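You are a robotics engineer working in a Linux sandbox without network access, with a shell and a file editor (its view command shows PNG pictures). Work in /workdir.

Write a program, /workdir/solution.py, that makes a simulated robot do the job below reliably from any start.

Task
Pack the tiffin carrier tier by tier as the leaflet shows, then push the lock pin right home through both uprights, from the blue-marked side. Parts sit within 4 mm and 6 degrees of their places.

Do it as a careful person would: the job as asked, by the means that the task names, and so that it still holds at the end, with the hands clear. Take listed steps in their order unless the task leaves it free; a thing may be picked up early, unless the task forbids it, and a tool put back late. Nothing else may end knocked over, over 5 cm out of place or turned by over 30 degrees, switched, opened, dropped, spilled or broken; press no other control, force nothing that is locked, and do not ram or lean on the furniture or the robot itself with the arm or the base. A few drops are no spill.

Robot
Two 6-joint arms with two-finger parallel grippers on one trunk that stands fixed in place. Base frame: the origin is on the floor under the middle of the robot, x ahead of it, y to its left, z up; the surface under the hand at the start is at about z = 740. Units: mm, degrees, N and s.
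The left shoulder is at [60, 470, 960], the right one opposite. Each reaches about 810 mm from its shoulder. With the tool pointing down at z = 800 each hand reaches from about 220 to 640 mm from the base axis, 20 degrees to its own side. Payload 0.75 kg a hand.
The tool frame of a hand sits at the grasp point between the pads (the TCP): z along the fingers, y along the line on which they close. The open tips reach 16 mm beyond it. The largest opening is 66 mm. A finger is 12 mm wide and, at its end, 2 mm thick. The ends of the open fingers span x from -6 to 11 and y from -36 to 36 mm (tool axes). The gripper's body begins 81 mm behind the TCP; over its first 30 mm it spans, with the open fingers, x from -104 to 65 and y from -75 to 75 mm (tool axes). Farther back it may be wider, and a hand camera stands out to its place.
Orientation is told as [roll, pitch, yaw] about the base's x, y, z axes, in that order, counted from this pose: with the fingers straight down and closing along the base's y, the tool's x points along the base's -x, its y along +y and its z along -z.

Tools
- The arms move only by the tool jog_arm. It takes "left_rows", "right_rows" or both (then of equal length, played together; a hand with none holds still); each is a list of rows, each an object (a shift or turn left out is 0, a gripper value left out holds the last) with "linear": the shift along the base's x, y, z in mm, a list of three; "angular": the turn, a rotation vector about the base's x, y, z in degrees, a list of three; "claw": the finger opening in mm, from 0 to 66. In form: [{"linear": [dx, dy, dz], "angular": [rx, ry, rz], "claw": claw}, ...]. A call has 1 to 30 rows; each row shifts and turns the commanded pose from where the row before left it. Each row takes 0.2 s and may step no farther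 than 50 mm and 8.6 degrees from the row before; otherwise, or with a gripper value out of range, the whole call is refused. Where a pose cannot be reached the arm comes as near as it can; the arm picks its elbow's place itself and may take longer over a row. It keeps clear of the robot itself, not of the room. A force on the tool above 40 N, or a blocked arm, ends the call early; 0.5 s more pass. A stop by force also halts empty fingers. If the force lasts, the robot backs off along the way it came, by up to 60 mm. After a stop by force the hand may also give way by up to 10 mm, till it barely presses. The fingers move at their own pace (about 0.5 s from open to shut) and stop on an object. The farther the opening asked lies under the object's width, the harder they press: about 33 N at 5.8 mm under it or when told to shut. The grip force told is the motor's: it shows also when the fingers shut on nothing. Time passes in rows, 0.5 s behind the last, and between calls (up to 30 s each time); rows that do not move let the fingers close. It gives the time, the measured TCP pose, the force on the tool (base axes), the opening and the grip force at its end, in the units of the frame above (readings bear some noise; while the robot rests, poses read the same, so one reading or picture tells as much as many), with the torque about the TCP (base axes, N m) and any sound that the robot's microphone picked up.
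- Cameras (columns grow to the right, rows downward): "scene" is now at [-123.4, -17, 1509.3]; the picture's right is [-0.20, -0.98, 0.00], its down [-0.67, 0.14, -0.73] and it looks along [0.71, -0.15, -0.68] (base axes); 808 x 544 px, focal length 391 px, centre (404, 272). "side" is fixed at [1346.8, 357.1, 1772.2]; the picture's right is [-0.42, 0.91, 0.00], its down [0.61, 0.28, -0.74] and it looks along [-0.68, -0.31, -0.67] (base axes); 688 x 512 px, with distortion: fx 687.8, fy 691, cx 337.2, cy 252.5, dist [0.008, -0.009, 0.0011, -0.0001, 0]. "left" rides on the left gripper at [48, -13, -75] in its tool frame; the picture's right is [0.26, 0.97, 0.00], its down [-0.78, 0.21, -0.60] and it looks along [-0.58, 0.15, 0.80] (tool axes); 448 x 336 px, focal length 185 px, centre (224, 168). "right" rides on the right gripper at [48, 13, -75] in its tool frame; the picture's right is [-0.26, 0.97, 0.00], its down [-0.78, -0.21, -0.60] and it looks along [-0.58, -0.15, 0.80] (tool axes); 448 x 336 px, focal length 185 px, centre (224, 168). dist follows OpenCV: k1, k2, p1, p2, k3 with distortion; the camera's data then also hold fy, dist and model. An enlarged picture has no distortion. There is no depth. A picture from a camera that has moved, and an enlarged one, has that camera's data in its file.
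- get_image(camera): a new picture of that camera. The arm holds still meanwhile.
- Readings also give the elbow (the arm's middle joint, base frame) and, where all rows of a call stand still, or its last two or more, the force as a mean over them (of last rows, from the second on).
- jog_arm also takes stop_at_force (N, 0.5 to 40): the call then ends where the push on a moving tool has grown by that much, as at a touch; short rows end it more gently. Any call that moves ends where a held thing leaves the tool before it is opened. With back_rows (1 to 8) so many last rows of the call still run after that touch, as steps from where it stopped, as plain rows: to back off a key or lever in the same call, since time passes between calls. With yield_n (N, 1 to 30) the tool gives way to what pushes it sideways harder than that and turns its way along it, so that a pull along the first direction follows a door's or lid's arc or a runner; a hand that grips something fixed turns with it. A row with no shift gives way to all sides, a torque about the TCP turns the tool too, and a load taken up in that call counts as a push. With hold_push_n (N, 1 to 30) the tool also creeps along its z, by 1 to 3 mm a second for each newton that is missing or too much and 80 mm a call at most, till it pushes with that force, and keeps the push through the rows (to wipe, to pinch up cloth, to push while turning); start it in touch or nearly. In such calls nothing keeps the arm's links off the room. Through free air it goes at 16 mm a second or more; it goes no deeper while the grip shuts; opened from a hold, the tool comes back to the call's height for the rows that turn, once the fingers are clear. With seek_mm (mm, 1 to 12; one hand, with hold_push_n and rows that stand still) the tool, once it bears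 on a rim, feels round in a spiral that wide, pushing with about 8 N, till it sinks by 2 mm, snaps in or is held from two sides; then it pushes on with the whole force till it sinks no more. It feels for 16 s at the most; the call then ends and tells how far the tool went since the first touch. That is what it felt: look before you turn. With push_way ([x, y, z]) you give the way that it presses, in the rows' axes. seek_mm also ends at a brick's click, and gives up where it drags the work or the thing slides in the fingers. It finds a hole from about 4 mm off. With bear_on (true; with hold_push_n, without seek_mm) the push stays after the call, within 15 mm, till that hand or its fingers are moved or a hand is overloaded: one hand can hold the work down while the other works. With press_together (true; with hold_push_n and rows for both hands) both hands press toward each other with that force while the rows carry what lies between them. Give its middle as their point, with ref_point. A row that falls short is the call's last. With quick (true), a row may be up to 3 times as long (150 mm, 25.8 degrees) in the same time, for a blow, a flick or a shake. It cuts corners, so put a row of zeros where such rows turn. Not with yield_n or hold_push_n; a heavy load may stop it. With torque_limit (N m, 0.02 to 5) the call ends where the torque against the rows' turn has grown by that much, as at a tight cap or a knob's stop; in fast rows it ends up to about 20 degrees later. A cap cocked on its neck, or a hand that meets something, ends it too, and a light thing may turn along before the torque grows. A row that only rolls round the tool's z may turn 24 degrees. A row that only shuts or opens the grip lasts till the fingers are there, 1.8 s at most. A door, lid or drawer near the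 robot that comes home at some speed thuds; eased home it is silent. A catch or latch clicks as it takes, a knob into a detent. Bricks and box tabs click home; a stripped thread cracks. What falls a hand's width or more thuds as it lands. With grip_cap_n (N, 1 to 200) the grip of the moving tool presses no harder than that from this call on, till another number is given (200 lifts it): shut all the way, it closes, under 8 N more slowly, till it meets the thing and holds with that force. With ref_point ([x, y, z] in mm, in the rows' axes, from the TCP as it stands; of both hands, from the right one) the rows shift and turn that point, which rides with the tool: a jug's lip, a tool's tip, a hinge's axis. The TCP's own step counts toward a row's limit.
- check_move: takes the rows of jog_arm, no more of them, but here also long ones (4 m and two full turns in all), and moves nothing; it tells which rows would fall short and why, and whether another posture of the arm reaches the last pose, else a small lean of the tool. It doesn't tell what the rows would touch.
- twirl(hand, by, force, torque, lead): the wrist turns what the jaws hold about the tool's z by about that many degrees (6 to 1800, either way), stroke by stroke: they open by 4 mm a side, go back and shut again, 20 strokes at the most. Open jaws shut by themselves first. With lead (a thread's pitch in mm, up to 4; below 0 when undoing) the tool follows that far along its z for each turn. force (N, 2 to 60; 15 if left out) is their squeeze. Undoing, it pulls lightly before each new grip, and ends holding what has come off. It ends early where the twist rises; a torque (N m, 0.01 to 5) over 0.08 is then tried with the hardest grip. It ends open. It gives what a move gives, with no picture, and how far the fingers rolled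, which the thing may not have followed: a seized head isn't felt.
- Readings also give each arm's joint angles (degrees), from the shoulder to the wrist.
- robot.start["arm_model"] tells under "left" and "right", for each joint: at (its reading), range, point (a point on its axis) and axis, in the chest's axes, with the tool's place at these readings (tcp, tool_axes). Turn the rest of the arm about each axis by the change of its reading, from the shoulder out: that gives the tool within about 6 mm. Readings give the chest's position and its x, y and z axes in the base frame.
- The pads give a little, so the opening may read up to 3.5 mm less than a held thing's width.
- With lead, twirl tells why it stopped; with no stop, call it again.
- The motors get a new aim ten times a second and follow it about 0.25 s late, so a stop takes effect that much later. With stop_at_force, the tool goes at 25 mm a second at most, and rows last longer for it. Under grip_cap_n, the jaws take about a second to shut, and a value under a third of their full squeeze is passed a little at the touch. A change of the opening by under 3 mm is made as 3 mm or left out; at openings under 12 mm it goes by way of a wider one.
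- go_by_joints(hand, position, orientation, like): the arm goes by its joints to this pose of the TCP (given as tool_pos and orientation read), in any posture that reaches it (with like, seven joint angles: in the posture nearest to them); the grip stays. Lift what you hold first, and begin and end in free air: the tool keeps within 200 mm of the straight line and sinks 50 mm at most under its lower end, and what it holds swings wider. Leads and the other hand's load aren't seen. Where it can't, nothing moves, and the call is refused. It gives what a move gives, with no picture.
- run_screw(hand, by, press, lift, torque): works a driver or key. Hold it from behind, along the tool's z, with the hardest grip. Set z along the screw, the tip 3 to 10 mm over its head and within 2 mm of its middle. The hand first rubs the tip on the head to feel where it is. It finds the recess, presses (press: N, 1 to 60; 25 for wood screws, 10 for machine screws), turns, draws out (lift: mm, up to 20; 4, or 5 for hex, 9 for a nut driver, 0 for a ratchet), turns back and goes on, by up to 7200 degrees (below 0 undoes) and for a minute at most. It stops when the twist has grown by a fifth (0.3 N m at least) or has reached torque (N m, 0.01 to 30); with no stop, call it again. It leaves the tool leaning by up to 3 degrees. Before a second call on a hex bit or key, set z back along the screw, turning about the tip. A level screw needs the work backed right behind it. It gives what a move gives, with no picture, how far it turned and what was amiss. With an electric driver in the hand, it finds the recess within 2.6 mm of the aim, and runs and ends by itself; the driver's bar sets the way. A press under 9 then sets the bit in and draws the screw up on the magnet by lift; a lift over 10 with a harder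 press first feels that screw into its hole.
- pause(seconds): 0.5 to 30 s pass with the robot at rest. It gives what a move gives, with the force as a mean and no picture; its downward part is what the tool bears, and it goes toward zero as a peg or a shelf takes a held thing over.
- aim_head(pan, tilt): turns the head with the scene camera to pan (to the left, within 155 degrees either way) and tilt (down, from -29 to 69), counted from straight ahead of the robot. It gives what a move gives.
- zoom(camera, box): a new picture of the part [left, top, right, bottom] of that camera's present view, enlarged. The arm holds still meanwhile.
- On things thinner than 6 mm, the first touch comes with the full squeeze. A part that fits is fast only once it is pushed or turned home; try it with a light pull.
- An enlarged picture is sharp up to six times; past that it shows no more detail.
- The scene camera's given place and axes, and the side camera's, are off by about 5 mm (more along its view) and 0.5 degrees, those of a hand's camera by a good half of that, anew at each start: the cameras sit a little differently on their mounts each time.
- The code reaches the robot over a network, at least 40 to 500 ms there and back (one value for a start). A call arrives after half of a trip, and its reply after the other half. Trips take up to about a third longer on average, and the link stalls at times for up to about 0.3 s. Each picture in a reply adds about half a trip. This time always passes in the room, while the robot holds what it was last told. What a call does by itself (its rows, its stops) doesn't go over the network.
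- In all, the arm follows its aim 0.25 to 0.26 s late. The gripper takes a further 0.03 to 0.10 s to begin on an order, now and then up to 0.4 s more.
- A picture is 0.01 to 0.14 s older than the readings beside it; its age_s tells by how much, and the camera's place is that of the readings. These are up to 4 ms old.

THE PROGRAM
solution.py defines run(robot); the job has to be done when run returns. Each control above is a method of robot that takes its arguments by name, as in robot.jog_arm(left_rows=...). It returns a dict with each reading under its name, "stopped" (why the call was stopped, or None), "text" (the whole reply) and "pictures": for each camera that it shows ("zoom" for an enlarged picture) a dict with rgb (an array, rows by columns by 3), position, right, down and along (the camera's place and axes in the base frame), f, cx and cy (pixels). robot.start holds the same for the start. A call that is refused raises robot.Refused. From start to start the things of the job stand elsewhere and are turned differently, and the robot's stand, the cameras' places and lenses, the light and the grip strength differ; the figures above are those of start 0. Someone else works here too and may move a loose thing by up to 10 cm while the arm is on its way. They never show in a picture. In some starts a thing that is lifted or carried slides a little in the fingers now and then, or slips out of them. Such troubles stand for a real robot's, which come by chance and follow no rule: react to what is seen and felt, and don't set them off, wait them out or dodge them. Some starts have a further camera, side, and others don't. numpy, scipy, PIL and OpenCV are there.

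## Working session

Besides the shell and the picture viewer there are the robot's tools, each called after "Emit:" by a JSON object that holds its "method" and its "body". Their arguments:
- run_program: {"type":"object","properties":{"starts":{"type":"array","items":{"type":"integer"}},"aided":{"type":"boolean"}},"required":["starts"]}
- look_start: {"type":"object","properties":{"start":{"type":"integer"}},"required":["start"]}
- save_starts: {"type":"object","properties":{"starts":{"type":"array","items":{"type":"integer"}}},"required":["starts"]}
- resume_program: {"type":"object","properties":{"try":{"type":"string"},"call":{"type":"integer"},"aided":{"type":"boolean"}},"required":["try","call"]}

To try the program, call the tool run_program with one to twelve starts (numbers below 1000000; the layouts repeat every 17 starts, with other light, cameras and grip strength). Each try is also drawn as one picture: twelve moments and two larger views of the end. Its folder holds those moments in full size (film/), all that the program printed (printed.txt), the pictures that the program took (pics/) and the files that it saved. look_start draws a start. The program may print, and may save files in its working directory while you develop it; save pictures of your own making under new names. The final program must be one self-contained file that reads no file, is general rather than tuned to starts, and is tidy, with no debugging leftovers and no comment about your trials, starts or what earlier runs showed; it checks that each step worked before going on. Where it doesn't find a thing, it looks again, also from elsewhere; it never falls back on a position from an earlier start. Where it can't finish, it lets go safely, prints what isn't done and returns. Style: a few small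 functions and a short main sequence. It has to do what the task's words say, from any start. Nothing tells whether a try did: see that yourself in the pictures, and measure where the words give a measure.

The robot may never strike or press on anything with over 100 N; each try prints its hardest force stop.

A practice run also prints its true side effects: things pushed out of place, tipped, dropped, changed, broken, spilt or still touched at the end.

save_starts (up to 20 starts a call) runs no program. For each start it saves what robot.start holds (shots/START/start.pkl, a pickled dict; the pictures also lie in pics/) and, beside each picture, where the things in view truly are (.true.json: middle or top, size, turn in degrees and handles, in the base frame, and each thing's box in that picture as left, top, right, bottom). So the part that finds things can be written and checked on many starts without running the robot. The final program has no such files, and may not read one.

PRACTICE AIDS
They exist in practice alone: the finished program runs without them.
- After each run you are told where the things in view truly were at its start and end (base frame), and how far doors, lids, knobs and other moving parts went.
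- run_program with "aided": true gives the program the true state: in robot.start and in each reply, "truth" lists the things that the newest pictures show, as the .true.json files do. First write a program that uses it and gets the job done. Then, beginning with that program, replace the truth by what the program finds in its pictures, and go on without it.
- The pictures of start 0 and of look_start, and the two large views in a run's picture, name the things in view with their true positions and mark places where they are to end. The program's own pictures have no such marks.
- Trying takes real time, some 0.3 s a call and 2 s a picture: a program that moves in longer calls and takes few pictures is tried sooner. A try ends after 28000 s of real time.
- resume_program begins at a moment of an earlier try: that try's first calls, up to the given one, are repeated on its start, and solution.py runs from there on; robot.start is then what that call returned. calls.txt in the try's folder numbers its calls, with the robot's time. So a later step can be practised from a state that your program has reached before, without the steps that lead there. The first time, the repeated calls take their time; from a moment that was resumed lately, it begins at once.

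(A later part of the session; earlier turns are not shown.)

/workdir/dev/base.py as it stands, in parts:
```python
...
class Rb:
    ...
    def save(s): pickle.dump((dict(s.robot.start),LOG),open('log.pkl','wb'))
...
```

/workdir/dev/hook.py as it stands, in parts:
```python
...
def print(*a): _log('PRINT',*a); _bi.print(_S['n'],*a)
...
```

View /workdir/runs/053_start250/film.png

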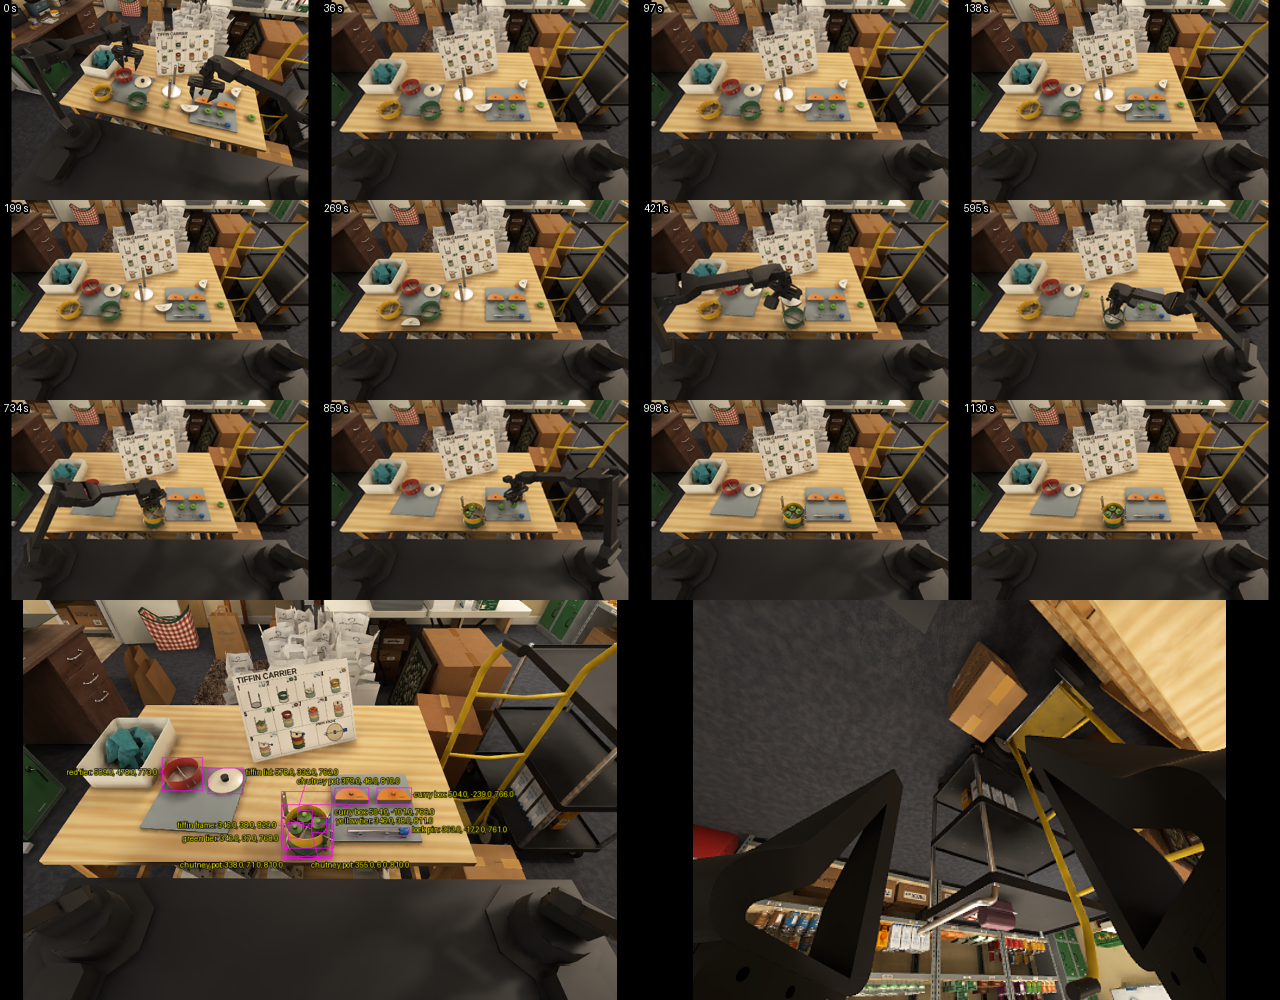

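View /workdir/runs/053_start234/film.png

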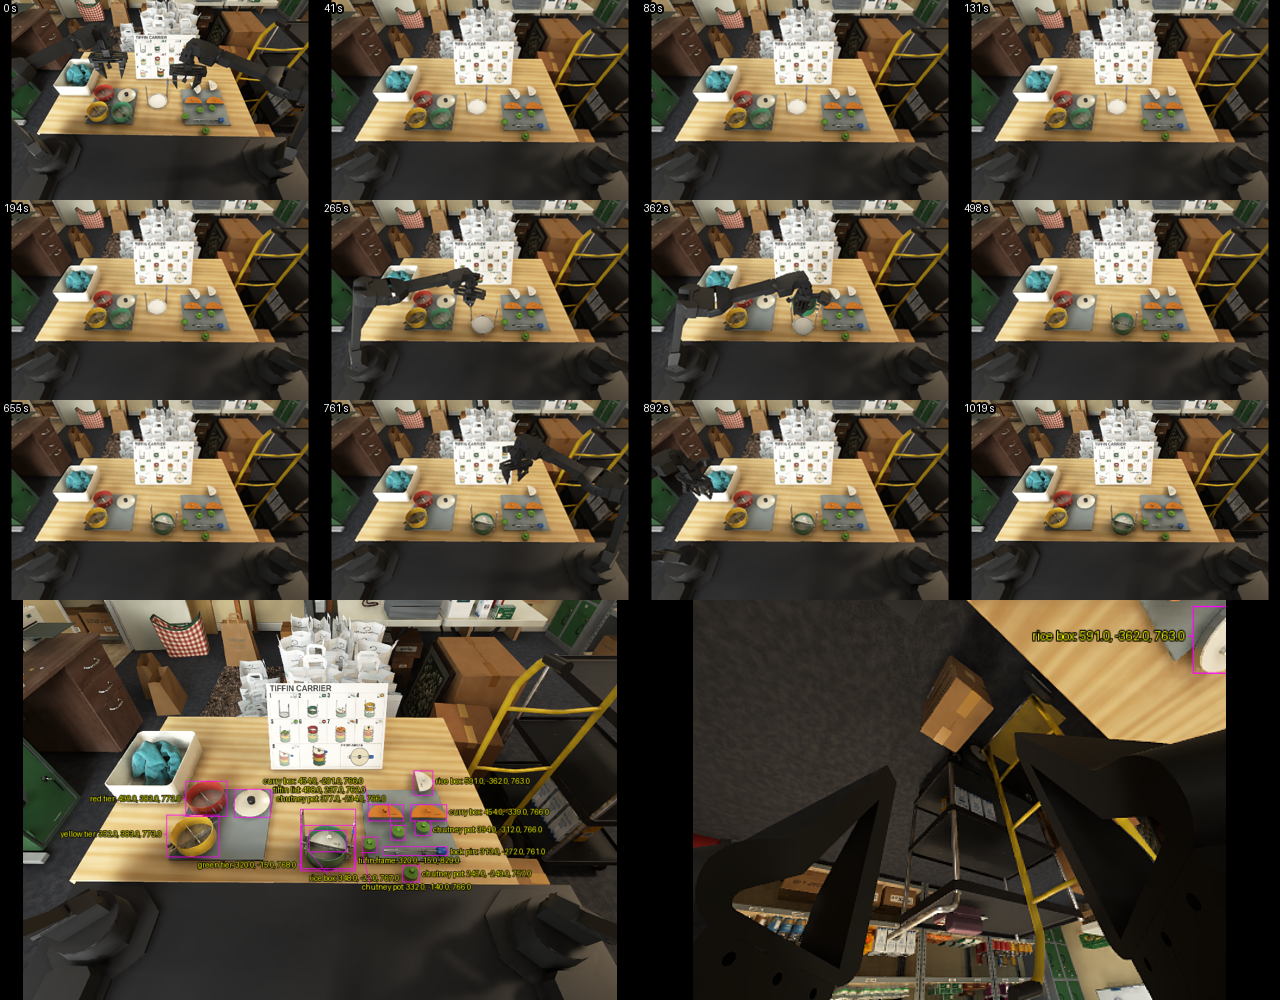

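```bash
cd /workdir && cat src/e_task.py
```

```text
# ------------------------------------------------------------------- planning

# A seat is a pose on a holder (None is the table). The pauses are distances on the way in.
Seat = namedtuple('Seat', 'holder place pauses cost')
Plan = namedtuple('Plan', 'cost arm part grip seat')
BACK_OFF, HOVER, LIFT, ABOVE_FRAME = 75, 35, 25, UPRIGHT_TOP + 12
SEAT_Z = {GREEN.name: 4.0, YELLOW.name: 47.0, RED.name: 90.0, LID.name: 133.0}
PIN_HOME = pose(UPRIGHT_X + 1.5 + PIN_HEAD, 0, HOLE_Z, rz=180)
PIN_CLEAR, PIN_BEFORE_HOLES, PIN_THROUGH = 176, (160, 22), 12
PIN_PAUSES = (PIN_CLEAR, 160, 147, 100, 50, 22, 10, 9)
LEAFLET = (GREEN, RICE, YELLOW, POT, RED, CURRY, LID, PIN)


def seat_pose(seat, part, distance=0):
    """Where the part belongs, or so far before it. A seat in a tier makes up for half of that tier's offset."""
    if not seat.holder:
        return pose(z=distance) @ seat.place
    holder = seat.holder.pose()
    place = pose(*position(seat.holder.root().pose() - holder)[:2] / 2) @ holder @ seat.place
    return place @ pose(x=-distance) if part.kind is PIN else pose(z=distance) @ place


def seats_for(cell, kind):
    """The free places for this kind of part."""
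    if kind is PIN:
        return [Seat(cell.frame, PIN_HOME, PIN_PAUSES, 0)]
    if kind.name in SEAT_Z:
        holder, z = cell.frame, SEAT_Z[kind.name]
        places = [pose(z=z, rz=angle) for angle in range(0, 360, 15 if kind is LID else 180)]
    else:
        holder = cell.packed(*TIERS)[-1]
        z = SEAT_Z[holder.kind.name] + FLOOR_Z
        places = [pose(rz=angle) @ pose(0, BOX_KNOB_Y + 0.3, FLOOR_Z) for angle in (0, 180)]
    if kind is POT:
        places = [pose(x, y, FLOOR_Z, rz=angle) for x, y, angle in product((24, -24), (24, -24), range(0, 360, 15))]
    entry = ABOVE_FRAME - z
    pauses = (entry, entry - 20, 14) if kind in TIERS else (entry, 48, 22)
    taken = [position(inv(holder.pose()) @ part.pose()) for part in cell.packed(kind)]
    free = [place for place in places if all(norm(position(place) - other) > 20 for other in taken)]
    return [Seat(holder, place, pauses, 0) for place in free]


def stretch(arm, frames):
    """A rough cost for reaching these places."""
    distance = apart(frames, arm.stand())
    return np.where(distance < 760, (np.maximum(distance - 500, 0) / 55) ** 2, np.inf)


def carrying_strain(cell, part, frames):
    """About how hard it is to get the part to these poses."""
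    if part.holder:
        return part.holder.strain(frames @ inv(part.pose()) @ part.holder.pose(), reserve=0.4)
    return np.min([stretch(arm, part.pose()) + stretch(arm, frames) for arm in cell.arms], axis=0)


def table_seats(cell, part, cost, rest=0, movable=()):
    """A choice of free places on the bare table, with any heading, the cheapest first."""
    room = cell.view.room([part, *movable], obstacles(cell, part, *movable))
    places = TableView.GRID[::4, ::4][room[::4, ::4] > part.kind.blob[0]]
    if not len(places):
        return []
    frames = poses([(*place, TABLE, 0, 0, angle) for place in places for angle in range(-180, 180, 15)])
    frames = frames @ part.shape.resting(rest)
    outline = part.shape.points[::len(part.shape.points) // 80]
    gaps = room[cell.view.cells(apply(frames, outline))].min(1)
    costs = np.where(gaps > 8, cost(frames) + (np.maximum(20 - gaps, 0) / 9) ** 2, np.inf)
    totals = costs + carrying_strain(cell, part, frames)
    choice = np.argsort(totals)[np.unique(np.geomspace(1, max(np.isfinite(totals).sum(), 1), 1000).astype(int)) - 1]
    return [Seat(None, frames[i], (40, 20), costs[i]) for i in sorted(choice, key=costs.item) if totals[i] < np.inf]


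def obstacles(cell, *ignored):
    """Points on all things but these parts."""
    return np.vstack([cell.fences] + [apply(part.pose(), part.shape.points)
                                      for part in cell.known() if part not in ignored])


def clearance(arm, tool, opening, points):
    """The room that the gripper and forearm have from the points, the boards and the robot's trunk."""
    hand = hand_shape(round(opening))
    near = apply(inv(tool), points)
    near = near[(abs(near - (-25, 0, -110)) < (115, 100, 150)).all(1)]
    _, fore, _, _ = links(arm.shoulder, np.nan_to_num(arm.joints_at(tool)))
    along = apply(inv(fore), points)
    along[:, 0] -= np.clip(along[:, 0], 0, FOREARM)
    x, _, z = apply(tool, hand.corners[hand.corners[:, 2] < 0]).min(0)
    return min(hand.distance(near), norm(along, axis=1).min(initial=np.inf) - 40, z - TABLE - 9, x - TRUNK_X)


def crowding(arm, tools, opening, points):
    """A cost for too little room at these tool poses."""
    room = 10
    for tool in tools:
        room = min(room, clearance(arm, tool, opening, points))
        if room < 1:
            return np.inf
    return ((10 - room) / 3.5) ** 2


def backed_off(tools, distance):
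    """Tool poses drawn back so far, midway between straight up and along the fingers, in the plane of the pads."""
    way = (0, 0, 1) - tools[..., :3, 2] - tools[..., 2:3, 1] * tools[..., :3, 1]
    return poses(np.concatenate([distance * way / norm(way, axis=-1, keepdims=True), 0 * way], -1)) @ tools


def taking_strain(arm, tools):
    """The strain of taking a part with these tool poses; more at the edge of the range, and where it just failed."""
    def total(reserve):
        at, lifted, backed = (arm.strain(stage, reserve)
                              for stage in (tools, pose(z=LIFT) @ tools, backed_off(tools, BACK_OFF)))
        return np.maximum(at, lifted) + 0.2 * backed

    failed = sum(norm(position((tools - miss) @ arm.camera.mount), axis=-1) < 30 for miss in arm.misses)
    return np.minimum(total(1), total(0.3) + 6) + 6 * failed


def taking_crowding(plan, points):
    tools = [backed_off(plan.part.pose() @ plan.grip.tool, distance) for distance in (0, 30, BACK_OFF)]
    return crowding(plan.arm, tools + [pose(z=70) @ tools[-1]], plan.grip.width + 16, points)


def putting_crowding(plan, points):
    entry, near, home = (seat_pose(plan.seat, plan.part, distance) @ plan.grip.tool
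                         for distance in plan.seat.pauses[:2] + (0,))
    tools = [home, *between(home, near, 28), *between(near, plan.arm.within_reach(entry, 0.7), 40)]
    return crowding(plan.arm, tools, plan.grip.width + 10, points)


def swing(arm, starts, ends):
    """About how far a load tilts on the way between these tool poses, as a leaning hand rolls round."""
    roll = np.radians(arm.joints_at(ends)[..., 5] - arm.joints_at(starts)[..., 5])
    return np.degrees(np.arccos(np.clip(-starts[..., 2, 2], -1, 1))) * (1 - np.cos(roll / 2))


def options(arm, part, seats, taking):
    """All plans within this arm's reach; their cost leaves out the room around the hand."""
    in_hand = taking and part.holder is arm
    grips = part.kind.grips + part.kind.fallen_grips * part.fallen
    if in_hand:
        grips = [Grip(inv(part.pose()) @ arm.pose(), part.held_width, 0)]
    tools, _, costs = map(np.array, zip(*grips))
    if taking and not in_hand:
        costs = costs + taking_strain(arm, part.pose() @ tools)
    usable = np.flatnonzero(np.isfinite(costs))
    if not seats or not len(usable):
        return []
    costs, tools = costs[usable, None] + [seat.cost for seat in seats], tools[usable, None]
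    for share in (0, 1):
        ends = np.array([seat_pose(seat, part, seat.pauses[1] * share) for seat in seats]) @ tools
        costs = costs + arm.strain(ends, reserve=0.4 if in_hand else 1) / 2
    if part.kind is FRAME:
        costs[swing(arm, part.pose() @ tools, ends) > (20 if in_hand else 18)] = np.inf
    return [Plan(costs[g, s], arm, part, grips[usable[g]], seats[s]) for g, s in np.argwhere(np.isfinite(costs))]


def choose(cell, parts, seats, arms=None, taking=True):
    """The least awkward way to take one of the parts to one of the seats, or None."""
    plans = [plan for part in parts for arm in arms or ([part.holder] if part.holder else cell.arms)
             for plan in options(arm, part, seats, taking)]
    points = {part: obstacles(cell, part) for part in parts}
    best, limit, known = None, np.inf, {}
    for plan in sorted(plans, key=lambda plan: plan.cost):
        cost = plan.cost
        if cost > limit:
            break
        ends = [(taking_crowding, plan.part.pose())] * (taking and not plan.part.holder)
        for crowded, place in ends + [(putting_crowding, seat_pose(plan.seat, plan.part))]:
            key = crowded, plan.arm, plan.part, ((place @ plan.grip.tool).round(2) + 0).tobytes()
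            if cost < limit:
                known[key] = known[key] if key in known else crowded(plan, points[plan.part])
                cost += known[key]
        if cost < limit:
            best, limit = plan._replace(cost=cost), cost - 0.1
    return best


def aside(cell, parts, cost, rests=(0,)):
    """The best way to put one of the parts on a free spot of the table, or None."""
    plans = [choose(cell, [part], table_seats(cell, part, cost, rest)) for part, rest in product(parts, rests)]
    return min(filter(None, plans), key=lambda plan: plan.cost, default=None)


def out_of_way(cell, parts, frame):
    """The best way to stand one of the parts well off this place of the frame, yet near it."""
    return aside(cell, parts, lambda frames: np.where(apart(frames, frame) < 170, np.inf,
                                                      ((apart(frames, frame) - 260) / 80) ** 2))


def frame_cost(cell, frames):
    """How hard packing is with the frame here: both arms have to reach it, the right one its blue side."""
    left, right = (apart(frames, arm.stand()) for arm in cell.arms)
    turned = abs((heading(frames) + 105 + 180) % 360 - 180)
    pin_entry_x = (frames @ pose(x=260))[..., 0, 3]
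    excess = [(left - 580) / 25, (right - 525) / 25, (turned - 15) / 12, (205 - pin_entry_x) / 12]
    return (np.maximum(excess, 0) ** 2).sum(0)


def frame_plan(cell):
    """A move towards having the empty frame where it is easy to pack, or None if it can stay."""
    def in_way(frames):
        return np.array([apart(frames, part.pose()) < 85 + part.shape.radius for part in small])

    frame, held, small = cell.frame, cell.held(), cell.known(RICE, CURRY, POT)
    stands = frame is not held and lean(frame.pose()) < 2
    worth = frame_cost(cell, frame.pose()) - 2 - 2 * frame.moves if stands else np.inf
    if worth < 0:
        return None
    if frame is not held:
        seats = table_seats(cell, frame, lambda frames: frame_cost(cell, frames) + 1.5 * in_way(frames).sum(0),
                            movable=small)
        if not seats or seats[0].cost > worth:
            return None
        blocking = [held] if held else [part for part, blocks in zip(small, in_way(seats[0].place)) if blocks]
        plan = out_of_way(cell, blocking, seats[0].place)
        if plan or held:
            return plan
    seats = table_seats(cell, frame, lambda frames: frame_cost(cell, frames))
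    return choose(cell, [frame], [seat for seat in seats if seat.cost < worth])


def righting_plan(cell, parts):
    """The way to tip a fallen part until it sinks onto its foot, or else to lay it with its knob towards an arm."""
    def cost(frames):
        middle, knob = (np.array([apart(frames @ pose(z=z), arm.stand()) for arm in cell.arms]) for z in (0, 100))
        return (((middle - 430) / 80) ** 2 + (knob - middle + 100) / 40).min(0)

    return next(filter(None, (aside(cell, parts, cost, (rest, -rest)) for rest in (38, 90, 145))), None)


def packing_plan(cell, kind):
    """The way to pack one more of this kind: straight, or by way of the table for another hand or grip."""
    def second_move(frames):
        costs = [plan.cost + np.minimum(taking_strain(plan.arm, frames @ plan.grip.tool), 6 + stretch(plan.arm, frames))
                 for plan in seconds]
        return np.where(apart(frames, cell.frame.pose()) < 150, np.inf, np.min(costs, axis=0))

    loose = cell.loose(kind)
    parts = [cell.held()] if cell.held() else [part for part in loose if in_frame(cell, part.pose())] or loose
    if all(part.fallen for part in parts):
        return righting_plan(cell, parts)
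    parts, seats = [part for part in parts if not part.fallen], seats_for(cell, kind)
    straight = choose(cell, parts, seats)
    if straight and straight.cost < 5:
        return straight
    seconds = list(filter(None, (choose(cell, parts[:1], seats, [arm], taking=False) for arm in cell.arms)))
    detour = aside(cell, parts, second_move) if seconds else None
    if detour and (not straight or detour.cost + 2 + 3 * detour.part.moves < straight.cost):
        return detour
    return straight


def next_plan(cell, kind):
    held = cell.held()
    plan = None if cell.packed(GREEN) else frame_plan(cell)
    if not plan and held and held.kind is not kind:
        return out_of_way(cell, [held], cell.frame.pose())
    return plan or packing_plan(cell, kind)


# --------------------------------------------------------------------- moving

def in_frame(cell, place, reach=70):
    return cell.frame.known and not cell.frame.holder and apart(place, cell.frame.pose()) < reach


def pin_gap(cell, part):
    """How far from home a pin is whose head lies about in line with the holes; infinite for anything else."""
    if not part or part.kind is not PIN or not cell.frame.known:
        return np.inf
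    x, y, z = position(inv(cell.frame.pose() @ PIN_HOME) @ part.pose())
    return -x if x < 20 and np.hypot(y, z) < 30 else np.inf


def withdraw(cell, arm, lift=0):
    """Draw the hand and its load straight out of the frame; anywhere else, just lift them so far."""
    part = cell.held(arm)
    way = np.array([0.0, 0, lift])
    if in_frame(cell, arm.pose(), 110):
        lowest = part.foot()[2] if part else arm.pose()[2, 3] - FINGER_Z
        way[2] = max(lift, TABLE + ABOVE_FRAME - lowest)
    if pin_gap(cell, part) < PIN_CLEAR:
        way = position(cell.frame.pose() @ PIN_HOME @ pose(-PIN_CLEAR)) - position(part.pose())
    if norm(way) > 8:
        arm.move(pose(*way) @ arm.pose(), step=6, free=False)


def raised(arm, tool, height):
    """The tool pose moved up so high, drawn in towards the shoulder as far as need be."""
    inward = np.r_[arm.shoulder[:2] - position(tool)[:2], 0]
    for share in (0, 0.02, 0.04, 0.06, 0.09, 0.12, 0.16, 0.2, 0.25, -0.1, -0.2):
        high = pose(*share * inward) @ pose(z=max(TABLE + height - tool[2, 3], 0)) @ tool
        if np.isfinite(arm.strain(high, reserve=0.3)):
            return high
    return tool


def arch(arm, goal, height):
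    """Postures that go straight up, across at that height, and straight down to the goal."""
    up, over = raised(arm, arm.pose(), height), raised(arm, goal, height)
    path = np.vstack([arm.joints_at(between(arm.pose(), up, 20)), joint_path(*arm.joints_at(np.array([up, over]))),
                      arm.joints_at(between(over, goal, 20))])
    return path[np.isfinite(path).all(1)]


def tightness(cell, arm, path, opening):
    """A cost for the room that the hand and its load lack along a path."""
    part = cell.held(arm)
    points, cost = obstacles(cell, part), 0
    for joints in path:
        tool = arm.pose_at(joints)
        room = clearance(arm, tool, opening, points)
        if part:
            load = tool @ inv(arm.pose()) @ part.pose()
            near = apply(inv(load), points)
            room = min(room, part.shape.distance(near[norm(near, axis=1) < part.shape.size + 25]),
                       apply(load, part.shape.corners)[:, 2].min() - TABLE)
        cost += max(22 - room, 0) + 5 * max(3 - room, 0)
    return cost


def travel(cell, arm, goal, opening=None):
    """Go to a tool pose in the lowest arch that clears all things, with the other arm parked."""
    if np.isinf(arm.strain(goal, reserve=0)):
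        raise Trouble('the %s arm cannot reach that far' % arm.hand)
    withdraw(cell, arm)
    best, least = None, np.inf
    for height in (100, 140, 190, 240, 280, 320) if cell.frame.known else (320,):
        if 0.15 * height < least:
            path = arch(arm, goal, height)
            cost = 0.15 * height + tightness(cell, arm, path, max(opening or 0, arm.opening))
            if cost < least:
                best, least = path, cost
    arm.follow(best)
    if opening:
        arm.claw(opening)


def park(cell, arm):
    """Take an arm out of the head camera's way; with a load, to above where that came from."""
    goal = pose(210, 600 * arm.side, TABLE + 350, rz=40 * arm.side) @ pose(ry=-10) @ DOWN
    if cell.held(arm):
        goal = raised(arm, arm.origin, 240 if in_frame(cell, arm.origin, 200) else 150)
    if arm.miss(goal) > 40:
        travel(cell, arm, goal)


def park_both(cell):
    for arm in cell.arms:
        park(cell, arm)


# -------------------------------------------------------- taking and putting

def gripped(arm, part):
    """Whether the fingers have closed on something as wide as the part."""
    return max(1, part.held_width - 5) < arm.opening < part.held_width + 6


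def check_hold(cell, part):
    """Measure how a part lies in the hand, where it may have slid."""
    for shift, cameras in ((0.5, [part.holder.camera]), (4, [part.holder.camera, cell.head])):
        part.loosen(shift, 2.5 * shift)
        if gripped(part.holder, part) and any([cell.look(camera, part)[0] for camera in cameras]):
            return
    if not gripped(part.holder, part) or not cell.find_swung(part):
        raise Trouble('the %s is not seen in the hand' % part.kind.name)


def reach_for(cell, arm, part, grip, distance, tolerance):
    """Look at a part from the hand, then go to that distance from the grip on it."""
    part.loosen(0.3, 0.3)
    if cell.look(arm.camera, part) != [True]:
        cell.forget(part, refuted=distance == HOVER)
        raise Trouble('the %s is not under the hand' % part.kind.name)
    arm.settle(backed_off(part.pose() @ grip.tool, distance), tolerance)


def pick(cell, arm, part, grip):
    """Take a part. Fingers that meet something wider try again higher up; those that meet nothing, deeper."""
    part.held_width, wide, back = grip.width, grip.width + 16, 0
    park(cell, cell.arms[arm is cell.arms[0]])
    travel(cell, arm, backed_off(part.pose() @ grip.tool, BACK_OFF), opening=wide)
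    if not arm.calibrated:
        cell.calibrate(arm)
    for distance in (HOVER, 0):
        reach_for(cell, arm, part, grip, distance, 3)
    for _ in range(3):
        reach_for(cell, arm, part, grip, back, 1.6)
        arm.claw(0)
        if gripped(arm, part):
            arm.origin = arm.pose()
            part.set(part.pose(), 2, holder=arm)
            if pin_gap(cell, part) > PIN_THROUGH:
                withdraw(cell, arm, LIFT)
            return check_hold(cell, part)
        back += 1.7 if arm.opening > grip.width else -1.7
        arm.claw(wide)
    raise Trouble('the %s cannot be gripped' % part.kind.name)


def take(cell, arm, part, grip):
    """Pick a part. A miss is remembered, and a second one in a row casts doubt on the arm."""
    tool = part.pose() @ grip.tool
    try:
        pick(cell, arm, part, grip)
        arm.misses = []
    except Trouble:
        arm.oriented, arm.misses = not arm.misses, arm.misses + [tool]
        raise


def tool_for(arm, part, seat, distance):
    return seat_pose(seat, part, distance) @ inv(part.pose()) @ arm.pose()


def watch(cell, arm, part, seat, shift):
    """Measure the part against the frame and its top tier, which may all have shifted that much; True if seen."""
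    marks = [cell.frame] + cell.packed(*TIERS)[-1:] if seat.holder else []
    for thing in marks[:1] + [part]:
        thing.loosen(shift, 1.5 * shift)
    things = marks + [part]
    for thing, *seen in zip(things, cell.look(arm.camera, *things), cell.look(cell.head, *things)):
        if marks and not any(seen) and (thing is part or False in seen):
            raise Trouble('the %s is not where it was expected' % thing.kind.name)
    return any(seen)


def line_up(cell, arm, part, seat, distance, tolerance):
    """Bring the held part to a point on its way in, looking until it is there or is seen to push the carrier.

    Tells whether it came near enough. A pin that is held back has missed a hole and is not pushed on.
    """
    start = seat.holder.pose() @ seat.place
    for look in range(5):
        goal = tool_for(arm, part, seat, distance)
        points = apply(inv(arm.pose()) @ part.pose(), part.shape.corners[::7])
        way = position(seat_pose(seat, part, 1)) - position(seat_pose(seat, part))
        miss = arm.miss(goal, points, way)
        if miss < 1.3 * tolerance or look == 4 or np.isinf(arm.strain(goal, reserve=0.1)):
            return miss < 3 * tolerance
        if part.kind is PIN:
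            arm.move(goal, step=2.5)
            if pin_gap(cell, part) > distance + 4.5:
                return False
        arm.settle(goal, tolerance, points, way, step=2.5 if part.kind is PIN else 6)
        watch(cell, arm, part, seat, 0.3)
        if apart(seat.holder.pose() @ seat.place, start) > 4.5:
            return False


def seated(part, seat, sideways, along):
    off = twist(seat_pose(seat, part), part.pose()) * part.kind.freedom
    if part.kind is PIN:
        return abs(off[0]) < 0.6 * along and norm(off[1:3]) < 4 and norm(off[3:]) < 2.5
    return norm(off[:2]) < sideways and abs(off[2]) < along and norm(off[3:5]) < along and abs(off[5]) < 4.5


def bedded(part, seat):
    """The part's pose, laid flat on its seat."""
    return seat_pose(seat, part) @ level(inv(seat_pose(seat, part)) @ part.pose(), 0)


def go_home(cell, arm, part, seat):
    """Go the last stretch, with another go if the part sticks. The pin is pushed; the others are eased in.

    Tells whether the part hangs so close over its seat that it will sink flat onto it.
    """
    for goes_left in (2, 1, 0):
        line_up(cell, arm, part, seat, seat.pauses[-1], 1.2)
        arm.move(tool_for(arm, part, seat, -4 if part.kind is PIN else 2), step=2.5, free=part.kind is not PIN)
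        watch(cell, arm, part, seat, 1)
        if seated(part, seat, sideways=6, along=3.5 if part.kind is PIN and goes_left else 8):
            return part.kind is not PIN and line_up(cell, arm, part, seat, 2.5, 1.0)
        arm.move(tool_for(arm, part, seat, seat.pauses[-1]), step=4, free=False)
    raise Trouble('the %s does not go home' % part.kind.name)


def let_go(cell, arm, part):
    """Open as wide as there is room, and lift the hand off the part."""
    points = obstacles(cell, part)
    openings = [min(part.held_width + spare, 66) for spare in (18, 14, 10, 7)]
    arm.claw(next((wide for wide in openings if clearance(arm, arm.pose(), wide, points) > 2.5), openings[-1]))
    clear = backed_off(arm.pose(), 45) if part.fallen else pose(z=45) @ arm.pose()
    if part.kind is FRAME or part.fallen and lean(part.pose()) < FALLEN_LEAN:
        part.set(level(part.pose(), TABLE), (6 if part.fallen else 2.5) * FLAT)
    else:
        part.set(part.pose(), 2.5)
    part.moves += 1
    arm.move(clear, step=5, free=False)


def set_down(cell, arm, part, seat, blind=False):
    """Stand the held part on the table; if blind, whether or not it is seen on the way."""
    cell.stale = True
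    travel(cell, arm, arm.within_reach(tool_for(arm, part, seat, seat.pauses[0]), 0.7))
    for distance in (seat.pauses[1], seat.pauses[1] / 2, -2.5):
        if not watch(cell, arm, part, seat, 1.5) and not blind:
            raise Trouble('the %s has moved in the hand' % part.kind.name)
        arm.move(tool_for(arm, part, seat, distance), step=4, free=distance > 0)
    let_go(cell, arm, part)
    watch(cell, arm, part, seat, 1)


def bring_in(cell, arm, part, seat):
    """Carry the held part to the carrier and lead it most of the way in."""
    def entry(higher):
        return arm.within_reach(pose(z=higher) @ tool_for(arm, part, seat, seat.pauses[0]), 0.7)

    travel(cell, arm, entry(30 if part.kind is PIN else 0))
    check_hold(cell, part)
    watch(cell, arm, part, seat, 0.5)
    arm.settle(entry(0), 3)
    for distance in seat.pauses[1:-1]:
        if not line_up(cell, arm, part, seat, distance, 1 if part.kind is PIN and distance in PIN_BEFORE_HOLES else 2):
            raise Trouble('the %s cannot be lined up' % part.kind.name)


def put_in(cell, arm, part, seat):
    """Pack the held part. It counts as packed once it is seen in its seat with the hand off it."""
    if pin_gap(cell, part) > PIN_THROUGH:
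        bring_in(cell, arm, part, seat)
    sinks_flat = go_home(cell, arm, part, seat)
    let_go(cell, arm, part)
    if sinks_flat:
        part.set(bedded(part, seat), 2.5 * FLAT)
    watch(cell, arm, part, seat, 0.7)
    if not seated(part, seat, sideways=min(2.1 + 0.3 * part.moves, 3.2), along=3.5):
        raise Trouble('the %s is not seated' % part.kind.name)
    part.set(part.pose() if part.kind is PIN else bedded(part, seat), 0.8 * FLAT, seat.holder)


def unload(cell, part):
    """Free the hand without a drop: on a free spot of the table, else where the part came from."""
    arm = part.holder
    if arm.opening < 1:
        return part.lose()
    plan = cell.view and out_of_way(cell, [part], cell.frame.pose())
    if plan:
        return set_down(cell, arm, part, plan.seat, blind=True)
    cell.stale = True
    travel(cell, arm, pose(z=LIFT) @ arm.origin)
    arm.move(arm.origin, step=4, free=False)
    let_go(cell, arm, part)


# ------------------------------------------------------------------- the task

def regroup(cell):
    """Make sure of what is in the hand, take the arms aside and look over the table."""
    if cell.held():
        try:
            check_hold(cell, cell.held())
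        except Trouble:
            unload(cell, cell.held())
    park_both(cell)
    cell.survey()


def lookouts(cell, arm):
    """Take a free hand from one place above its half of the table to the next."""
    for x, y in ((300, 430), (400, 160), (450, 430), (300, 130)):
        lookout = pose(x, y * arm.side, TABLE + 290, rz=-20 * arm.side) @ DOWN
        travel(cell, arm, arm.within_reach(lookout, 0.7), opening=60)
        yield arm.camera


def orient(cell, arm):
    """Learn afresh how far off an arm is, from parts that it sees at two places."""
    arm.unlearn()
    arm.oriented, cell.stale, places = True, True, 0
    for _ in lookouts(cell, arm):
        places += cell.register(arm) > 0
        if places == 2:
            break


def search_for(cell, kind):
    """Look closely for missing parts: with the head, then with the free hands from above the table."""
    park_both(cell)
    if cell.find_all(cell.head, cell.head.overview(), kind, thorough=True):
        return
    for arm in [arm for arm in cell.arms[::-1] if not cell.held(arm)]:
        found = any(cell.find_all(camera, camera.overview(), kind, thorough=True) for camera in lookouts(cell, arm))
        park(cell, arm)
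        if found:
            return
    raise Stuck('a %s is nowhere to be seen' % kind.name)


def step(cell, kind):
    """Take or put one part, on the way to having one more of this kind packed."""
    if cell.stale:
        regroup(cell)
    for arm in cell.arms:
        if not arm.oriented and not cell.held():
            return orient(cell, arm)
    for needed in filter(cell.missing, (FRAME, kind)):
        search_for(cell, needed)
    plan = next_plan(cell, kind)
    if not plan:
        if cell.held():
            unload(cell, cell.held())
        else:
            cell.forget(cell.loose(kind)[0], refuted=True)
        raise Trouble('there is no way to pack the %s' % kind.name)
    if not plan.part.holder:
        take(cell, plan.arm, plan.part, plan.grip)
    else:
        (put_in if plan.seat.holder else set_down)(cell, plan.arm, plan.part, plan.seat)


def pack(cell, kind):
    """Pack all parts of a kind, looking anew after any trouble."""
    patience = 6 + 2 * kind.count
    for _ in range(50):
        try:
            step(cell, kind)
        except (Trouble, cell.robot.Refused) as trouble:
            print('Looking again:', trouble)
            cell.stale, patience = True, patience - 1
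        if len(cell.packed(kind)) == kind.count:
            return
        if not patience:
            break
    raise Stuck('packing the %s did not work out' % kind.name)


def stand_clear(cell):
    """Set down what is still in a hand and take both arms aside."""
    for _ in range(3):
        try:
            if cell.held():
                unload(cell, cell.held())
            return park_both(cell)
        except (Trouble, cell.robot.Refused) as trouble:
            print('While standing clear:', trouble)


def report(cell):
    undone = [kind.name for kind in LEAFLET if len(cell.packed(kind)) < kind.count]
    if undone:
        print('Not packed:', ', '.join(undone))
    elif False in cell.look(cell.head, cell.frame, *cell.packed(LID, PIN)):
        print('The carrier was packed and locked, but does not look so at the end.')
    else:
        print('The carrier is packed and locked.')


def run(robot):
    cell = Cell(robot)
    try:
        for kind in LEAFLET:
            pack(cell, kind)
    except Stuck as reason:
        print('Giving up:', reason)
    finally:
        stand_clear(cell)
        report(cell)
```

```bash
cd /workdir && cat src/d_cell.py
```

```text
# -------------------------------------------------------------------- looking

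Attempt = namedtuple('Attempt', 'score fit pose spread')


class Cell:
    """The robot and all that it knows about the table."""

    def __init__(self, robot):
        self.robot, self.belief = robot, Belief()
        self.arms = [Arm(hand, robot, self.belief) for hand in ('left', 'right')]
        robot.aim_head(pan=0, tilt=50)
        self.head = Camera('scene', robot, self.belief)
        self.stock = [Part(kind, self.belief) for kind in KINDS for _ in range(kind.count)]
        self.frame, self.fences, self.view, self.stale = self.stock[0], np.zeros((0, 3)), None, True
        self.refuted, self.first_view = [], None

    def known(self, *kinds):
        return [part for part in self.stock if part.root().known and any(part.kind is kind for kind in kinds or KINDS)]

    def loose(self, *kinds):
        return [part for part in self.known(*kinds) if not part.holder]

    def missing(self, kind):
        return [part for part in self.stock if part.kind is kind and not part.known]

    def packed(self, *kinds):
        return [part for kind in kinds for part in self.stock if part.kind is kind and part.root() is not part]

    def held(self, arm=None):
        return next((part for part in self.stock if part.holder in ([arm] if arm else self.arms)), None)

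    def blockers(self, camera, part):
        shapes = [(other.shape, other.pose()) for other in self.known() if other is not part]
        for arm in self.arms:
            shapes += [(arm.fingers(), arm.pose())] if arm is camera.arm else arm.shapes()
        return [(shape, inv(camera.pose()) @ place) for shape, place in shapes]

    def relation(self, camera, part):
        """The part's pose before the camera, and the keys that it depends on."""
        return lambda: inv(camera.pose()) @ part.pose(), camera.keys() + part.keys()

    def spread(self, camera, part):
        predict, keys = self.relation(camera, part)
        return self.belief.spread(predict, keys) + fit_floor(part.shape, predict()) + 0.15 * np.eye(6)

    def picture(self, camera, parts):
        """An enlarged picture of wherever these parts may be."""
        pixels = []
        for part in parts:
            root = np.linalg.cholesky(self.spread(camera, part))
            frames = inv(camera.pose()) @ part.pose() @ poses(2.5 * np.r_[root.T, -root.T])
            pixels.append(camera.lens.project(apply(frames, part.shape.corners)).reshape(-1, 2))
        pixels = np.vstack(pixels)
        picture = camera.zoom(pixels.min(0) - 4, pixels.max(0) + 4)
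        if camera.arm:
            picture.fingers = picture.outline(camera.arm.fingers(), inv(camera.pose()) @ camera.arm.pose())
        return picture

    def fit(self, camera, picture, part, wider=0):
        """The best fit of a part about where it is believed to be; it scores zero in the wrong colour."""
        spread = self.spread(camera, part) + np.diag(np.square(wider * part.freedom()))
        blockers = self.blockers(camera, part)
        fit = fit_shape(picture, part.shape, inv(camera.pose()) @ part.pose(), spread, blockers)
        return fit._replace(score=0) if miscoloured(picture, part.kind, fit.pose, blockers) else fit

    def measure(self, camera, picture, part):
        """Update a part from a picture: True if it is seen, False if it is not there, None if hidden."""
        predict, keys = self.relation(camera, part)
        fit = self.fit(camera, picture, part)
        shown = fit.count
        if shown < 30:
            return None
        for wider in (6, 0, 9):
            if fit.score < GOOD_FIT:
                other = self.fit(camera, picture, part, wider)
                fit = other if (other.score - fit.score) * np.sqrt(other.count) > 0.2 * wider else fit
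        change = twist(predict(), fit.pose)
        jumped = change @ solve(self.spread(camera, part), change) > 30
        if fit.score < (GOOD_FIT if jumped else FAIR_FIT):
            return False if shown >= 60 else None
        if jumped:
            part.root().loosen(6 + norm(change[:3]), 6 + norm(change[3:]))
        self.belief.update(predict, keys, fit)
        return True

    def look(self, camera, *parts):
        picture = self.picture(camera, parts)
        return [self.measure(camera, picture, part) for part in parts]

    def calibrate(self, arm):
        """Find how a hand's camera sits, from its picture of the fingertips."""
        def predict():
            return inv(arm.camera.pose()) @ arm.pose()

        pixels = arm.camera.lens.project(apply(predict(), arm.fingers().points))
        picture = arm.camera.zoom(pixels.min(0) - 15, pixels.max(0) + 15)
        fit = fit_shape(picture, arm.fingers(), predict(), self.belief.spread(predict, [arm.camera]), [], solid=False)
        if fit.score > SURE_FIT:
            self.belief.update(predict, [arm.camera], fit)
            arm.calibrated = True

    def register(self, arm):
        """Measure the parts that a hand sees best, the thin frame last. Tells how many of them the head sees too."""
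        def shown(part):
            frame = inv(arm.camera.pose()) @ part.pose()
            blockers = self.blockers(arm.camera, part) + [(part.shape, frame)]
            return len(visible(arm.camera.lens, part.shape, frame, blockers)[0])

        best = sorted(self.known(*KINDS[1:]), key=shown, reverse=True)[:3]
        return sum(self.look(self.head, part) == [True] and self.look(arm.camera, part) == [True]
                   for part in best + self.known(FRAME) if shown(part) > 100)

    def attempt(self, camera, picture, part, start):
        """Fit a part from a guess. The score favours standing level and is zero for an unlikely fit."""
        tilted = lean(start) > 1
        spread = np.array([5, 5, 6, 5, 5, 4] if tilted else [5, 5, 0.2 if part.kind is FRAME else 4, 0.1, 0.1, 4])
        part.set(start, spread)
        fit = self.fit(camera, picture, part)
        found = camera.pose() @ fit.pose
        likely = fit.count >= (0.4 * len(part.shape.points) if camera.arm else 60) and abs(found - start)[2, 3] < 28
        part.lose()
        return Attempt(likely * (fit.score - 0.02 * tilted), fit, slid_to(found, camera.pose(), start[2, 3]), spread)

    def find(self, camera, part, places, rests=(0,)):
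        """Try to find a part about one of these places on a line of sight: turned any way, tilted or fallen."""
        kind = part.kind
        middle = apply(inv(camera.pose()), places[-1:] + (0, 0, 0.4 * kind.shape.corners[:, 2].max()))[0]
        pixel, half = camera.lens.project(middle), 0.8 * (kind.shape.size + 40) * camera.lens.focal / middle[2]
        picture = camera.zoom(pixel - half, pixel + half)
        attempts = [self.attempt(camera, picture, part, start) for place, rest in product(places, rests)
                    for start in sweep(picture, kind, camera.pose(), place, rest, self.blockers(camera, part))]
        for _ in range(3):
            attempts.sort(key=lambda attempt: -attempt.score)
            attempts += [self.attempt(camera, picture, part, best.pose) for best in attempts[:1]]
        best = max(attempts, key=lambda attempt: attempt.score, default=None)
        if not best or not self.credible(camera, kind, best):
            return False
        place = best.pose if best.spread[3] > 1 else level(best.pose, best.pose[2, 3])
        part.set(place, best.spread * (2, 2, 1, 1, 1, 2))
        self.belief.update(*self.relation(camera, part), best.fit)
        if kind is FRAME:
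            self.face_blue(camera, picture)
        return True

    def find_swung(self, part):
        """Try to find a held part that has swung far round between the pads."""
        arm, was = part.holder, part.pose()
        starts = arm.pose() @ poses(np.arange(-60, 61, 8)[:, None] * np.eye(6)[4]) @ inv(arm.pose()) @ was
        part.set(was, np.repeat((3, 20), 3), arm)
        picture, fits = self.picture(self.head, [part]), []
        for start in starts:
            part.set(start, 3, arm)
            fits.append(self.fit(self.head, picture, part))
        best = max(fits, key=lambda fit: fit.score * (fit.count >= 60))
        found = best.count >= 60 and best.score > (GOOD_FIT + SURE_FIT) / 2
        part.set(self.head.pose() @ best.pose if found else was, 4, arm)
        return found and any([self.look(camera, part)[0] for camera in (self.head, arm.camera)])

    def credible(self, camera, kind, find):
        """Whether a find is good enough and no known part. It takes more if it lies fallen or it was refuted before."""
        others = [other.pose() for other in self.known() if kind is not FRAME and other is not self.frame]
        others += [slid_to(twin.pose(), camera.pose(), find.pose[2, 3]) for twin in self.known(kind)]
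        nearest, second, *_ = sorted([apart(find.pose, other) for other in self.refuted] + [np.inf] * 2)
        refuted = nearest < 25 or second < 60
        needed = SURE_FIT if refuted else (GOOD_FIT + SURE_FIT) / 2 if lean(find.pose) > FALLEN_LEAN else GOOD_FIT
        return find.score > needed and all(norm(twist(find.pose, other)[:3]) > 15 for other in others)

    def forget(self, part, refuted):
        """Take a part as missing. Refuted means that it may never have been there."""
        self.refuted += [part.pose()] * refuted
        part.lose()

    def face_blue(self, camera, picture):
        """Turn the frame's axes so that +x is the blue-marked side."""
        band = np.array([list(product([UPRIGHT_X], range(-6, 7, 2), range(140, 155, 2)))], float)
        blues = []
        for angle in (0, 180):
            points = apply(inv(camera.pose()) @ self.frame.pose() @ pose(rz=angle), band)
            red, _, blue = picture.sample(picture.rgb, points)[0].T
            blues.append(np.log((blue + 8) / (red + 8)).mean())
        if blues[1] > blues[0]:
            self.frame.set(self.frame.pose() @ pose(rz=180), 3 * self.frame.freedom())
            self.measure(camera, picture, self.frame)

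    def places(self, camera, kind, spot, thorough):
        """Where a part may stand whose patch shows at that spot: on the table or, if thorough, on other things."""
        ray = position(camera.pose()) - spot
        rest = np.r_[spot[:2], TABLE + (0 if kind is FRAME else 5)]
        if not thorough:
            return rest[None]
        if kind is FRAME:
            return rest + np.outer((0, -30, -60, 30), ray * (1, 1, 0) / ray[2])
        top = 5 + (TIER_HEIGHT - 5) * len(self.packed(*TIERS))
        stacked = rest + np.outer((max(top - 42, 0), top, 150), ray / ray[2])
        near = [place for place in stacked for frame in self.known(FRAME) if apart(pose(*place), frame.pose()) < 100]
        return np.array([rest, rest + 25 * ray / ray[2], *near])

    def find_all(self, camera, picture, kind, thorough=False):
        """Try the likeliest patches, coloured or strange; whether all parts of the kind are known then."""
        top = self.packed(*TIERS)[-1:] if kind is FRAME else []
        view = TableView(picture, camera.pose(), self.known(kind) if thorough else self.known())
        coloured = view.coloured(top[0].kind, top[0].pose()[2, 3] - TABLE) if top else view.coloured(kind, 0)
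        handled = any(part.held_width for part in self.stock if part.kind is kind)
        strange = view.strange(kind, self.first_view) if kind.falls and handled and not thorough else ()
        for spots, rests, patience in ((strange, (0, *kind.falls), 4), (coloured, (0,), 6)):
            for spot in spots:
                if not self.missing(kind) or not patience:
                    break
                places = self.places(camera, kind, spot, thorough)
                patience -= not self.find(camera, self.missing(kind)[0], places, rests)
        return not self.missing(kind)

    def survey(self):
        """Check the parts that lie loose, and look for those that are missing."""
        for part in self.loose():
            just_moved = part is self.frame and part.moves and not self.packed(GREEN)
            if just_moved or self.look(self.head, part) == [False]:
                self.find(self.head, part, part.foot()[None])
        picture = self.head.overview()
        for kind in filter(self.missing, KINDS):
            self.find_all(self.head, picture, kind)
        self.view = TableView(picture, self.head.pose(), self.known())
        self.first_view = self.first_view or self.view
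        self.fences, self.stale = np.vstack([self.view.leaflet(), self.view.basket()]), False
```

```bash
cd /workdir && awk '$2>730 && $2<1010' runs/053_start250/calls.txt | awk '{printf "%s %s %s;", $1,$2,$4}' | sed 's/jog_arm/J/g; s/zoom/z/g' | cut -c1-3500; echo; head -3 runs/053_start250/calls.txt; ls runs/053_start250/pics | head -12
```

```text
437 730.7 J;438 730.9 z;439 731.4 z;440 732.9 J;441 734.0 J;442 734.2 z;443 734.9 z;444 736.6 J;445 739.9 J;446 740.0 z;447 740.6 z;448 753.5 J;449 760.2 J;450 763.6 J;451 769.9 J;452 771.2 J;453 771.3 z;454 773.9 J;455 773.9 z;456 776.5 J;457 776.6 z;458 777.9 J;459 779.3 J;460 781.6 J;461 781.7 z;462 789.3 J;463 790.8 J;464 790.9 z;465 791.3 z;466 792.0 z;467 797.0 J;468 798.2 J;469 798.4 z;470 799.1 z;471 801.9 J;472 803.1 J;473 804.6 J;474 806.2 J;475 806.4 z;476 806.9 z;477 810.9 J;478 811.0 z;479 811.6 z;480 813.0 J;481 814.2 J;482 814.4 z;483 814.9 z;484 816.6 J;485 820.0 J;486 820.1 z;487 820.7 z;488 842.9 J;489 848.8 J;490 849.9 J;491 850.0 z;492 852.8 J;493 852.9 z;494 855.4 J;495 855.5 z;496 857.0 J;497 859.4 J;498 859.5 z;499 877.4 J;500 879.4 J;501 879.5 z;502 879.9 z;503 880.5 z;504 882.4 J;505 886.8 J;506 888.4 J;507 888.5 z;508 889.1 z;509 891.7 J;510 892.8 J;511 893.0 z;512 893.5 z;513 896.9 J;514 897.1 z;515 897.6 z;516 899.6 J;517 899.8 z;518 900.3 z;519 902.1 J;520 905.5 J;521 905.7 z;522 906.4 z;523 918.7 J;524 925.4 J;525 926.8 J;526 928.1 J;527 928.2 z;528 931.0 J;529 932.6 J;530 932.7 z;531 935.2 J;532 935.3 z;533 936.8 J;534 939.2 J;535 939.3 z;536 953.0 J;537 953.1 z;538 953.6 z;539 956.2 J;540 956.3 z;541 956.8 z;542 958.7 J;543 958.8 z;544 959.3 z;545 961.5 J;546 962.9 J;547 966.3 J;548 966.4 z;549 967.6 z;550 973.2 J;551 973.2 z;552 973.5 z;553 973.7 z;554 973.9 z;555 974.1 z;556 974.3 z;557 975.6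 z;558 977.6 z;559 977.8 get_image;560 978.1 z;561 982.7 z;562 987.2 z;563 991.9 z;564 996.4 z;565 998.3 get_image;566 998.6 z;567 1003.1 z;568 1007.4 z;

1 0.1 s get_image
2 0.2 s get_image
3 1.5 s aim_head
000_left.json
000_left.png
000_right.json
000_right.png
000_scene.json
000_scene.png
000_side.json
000_side.png
001_left.json
001_left.png
002_right.json
002_right.png
```

```bash
cd /workdir && cat > dev/mont.py <<'EOF'
import sys,glob,json
from PIL import Image, ImageDraw
run,a,b=sys.argv[1],int(sys.argv[2]),int(sys.argv[3]); w=int(sys.argv[4]) if len(sys.argv)>4 else 240
fs=sorted(glob.glob('runs/%s/pics/*.png'%run),key=lambda f:int(f.split('/')[-1].split('_')[0]))
fs=[f for f in fs if a<=int(f.split('/')[-1].split('_')[0])<=b]
n=1440//w; h=w*5//6
W=Image.new('RGB',(n*w,(len(fs)+n-1)//n*h))
for i,f in enumerate(fs):
    im=Image.open(f).convert('RGB'); im.thumbnail((w,h)); ImageDraw.Draw(im).text((2,2),f.split('/')[-1][:-4],fill=(255,0,255)); W.paste(im,(i%n*w,i//n*h))
W.save('/tmp/m.png'); print(len(fs))
EOF
python3 dev/mont.py 053_start250 478 545; cat runs/053_start250/pics/500_zoom.json | head -c 600
```

```text
27
{"position": [389.7, -394.5, 842.8], "right": [-0.0645, 0.9978, 0.0205], "down": [0.6742, 0.0284, 0.7381], "along": [0.7358, 0.0614, -0.6745], "f": 658.0, "cx": 219.4, "cy": 335.2, "age_s": 0.039}
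```

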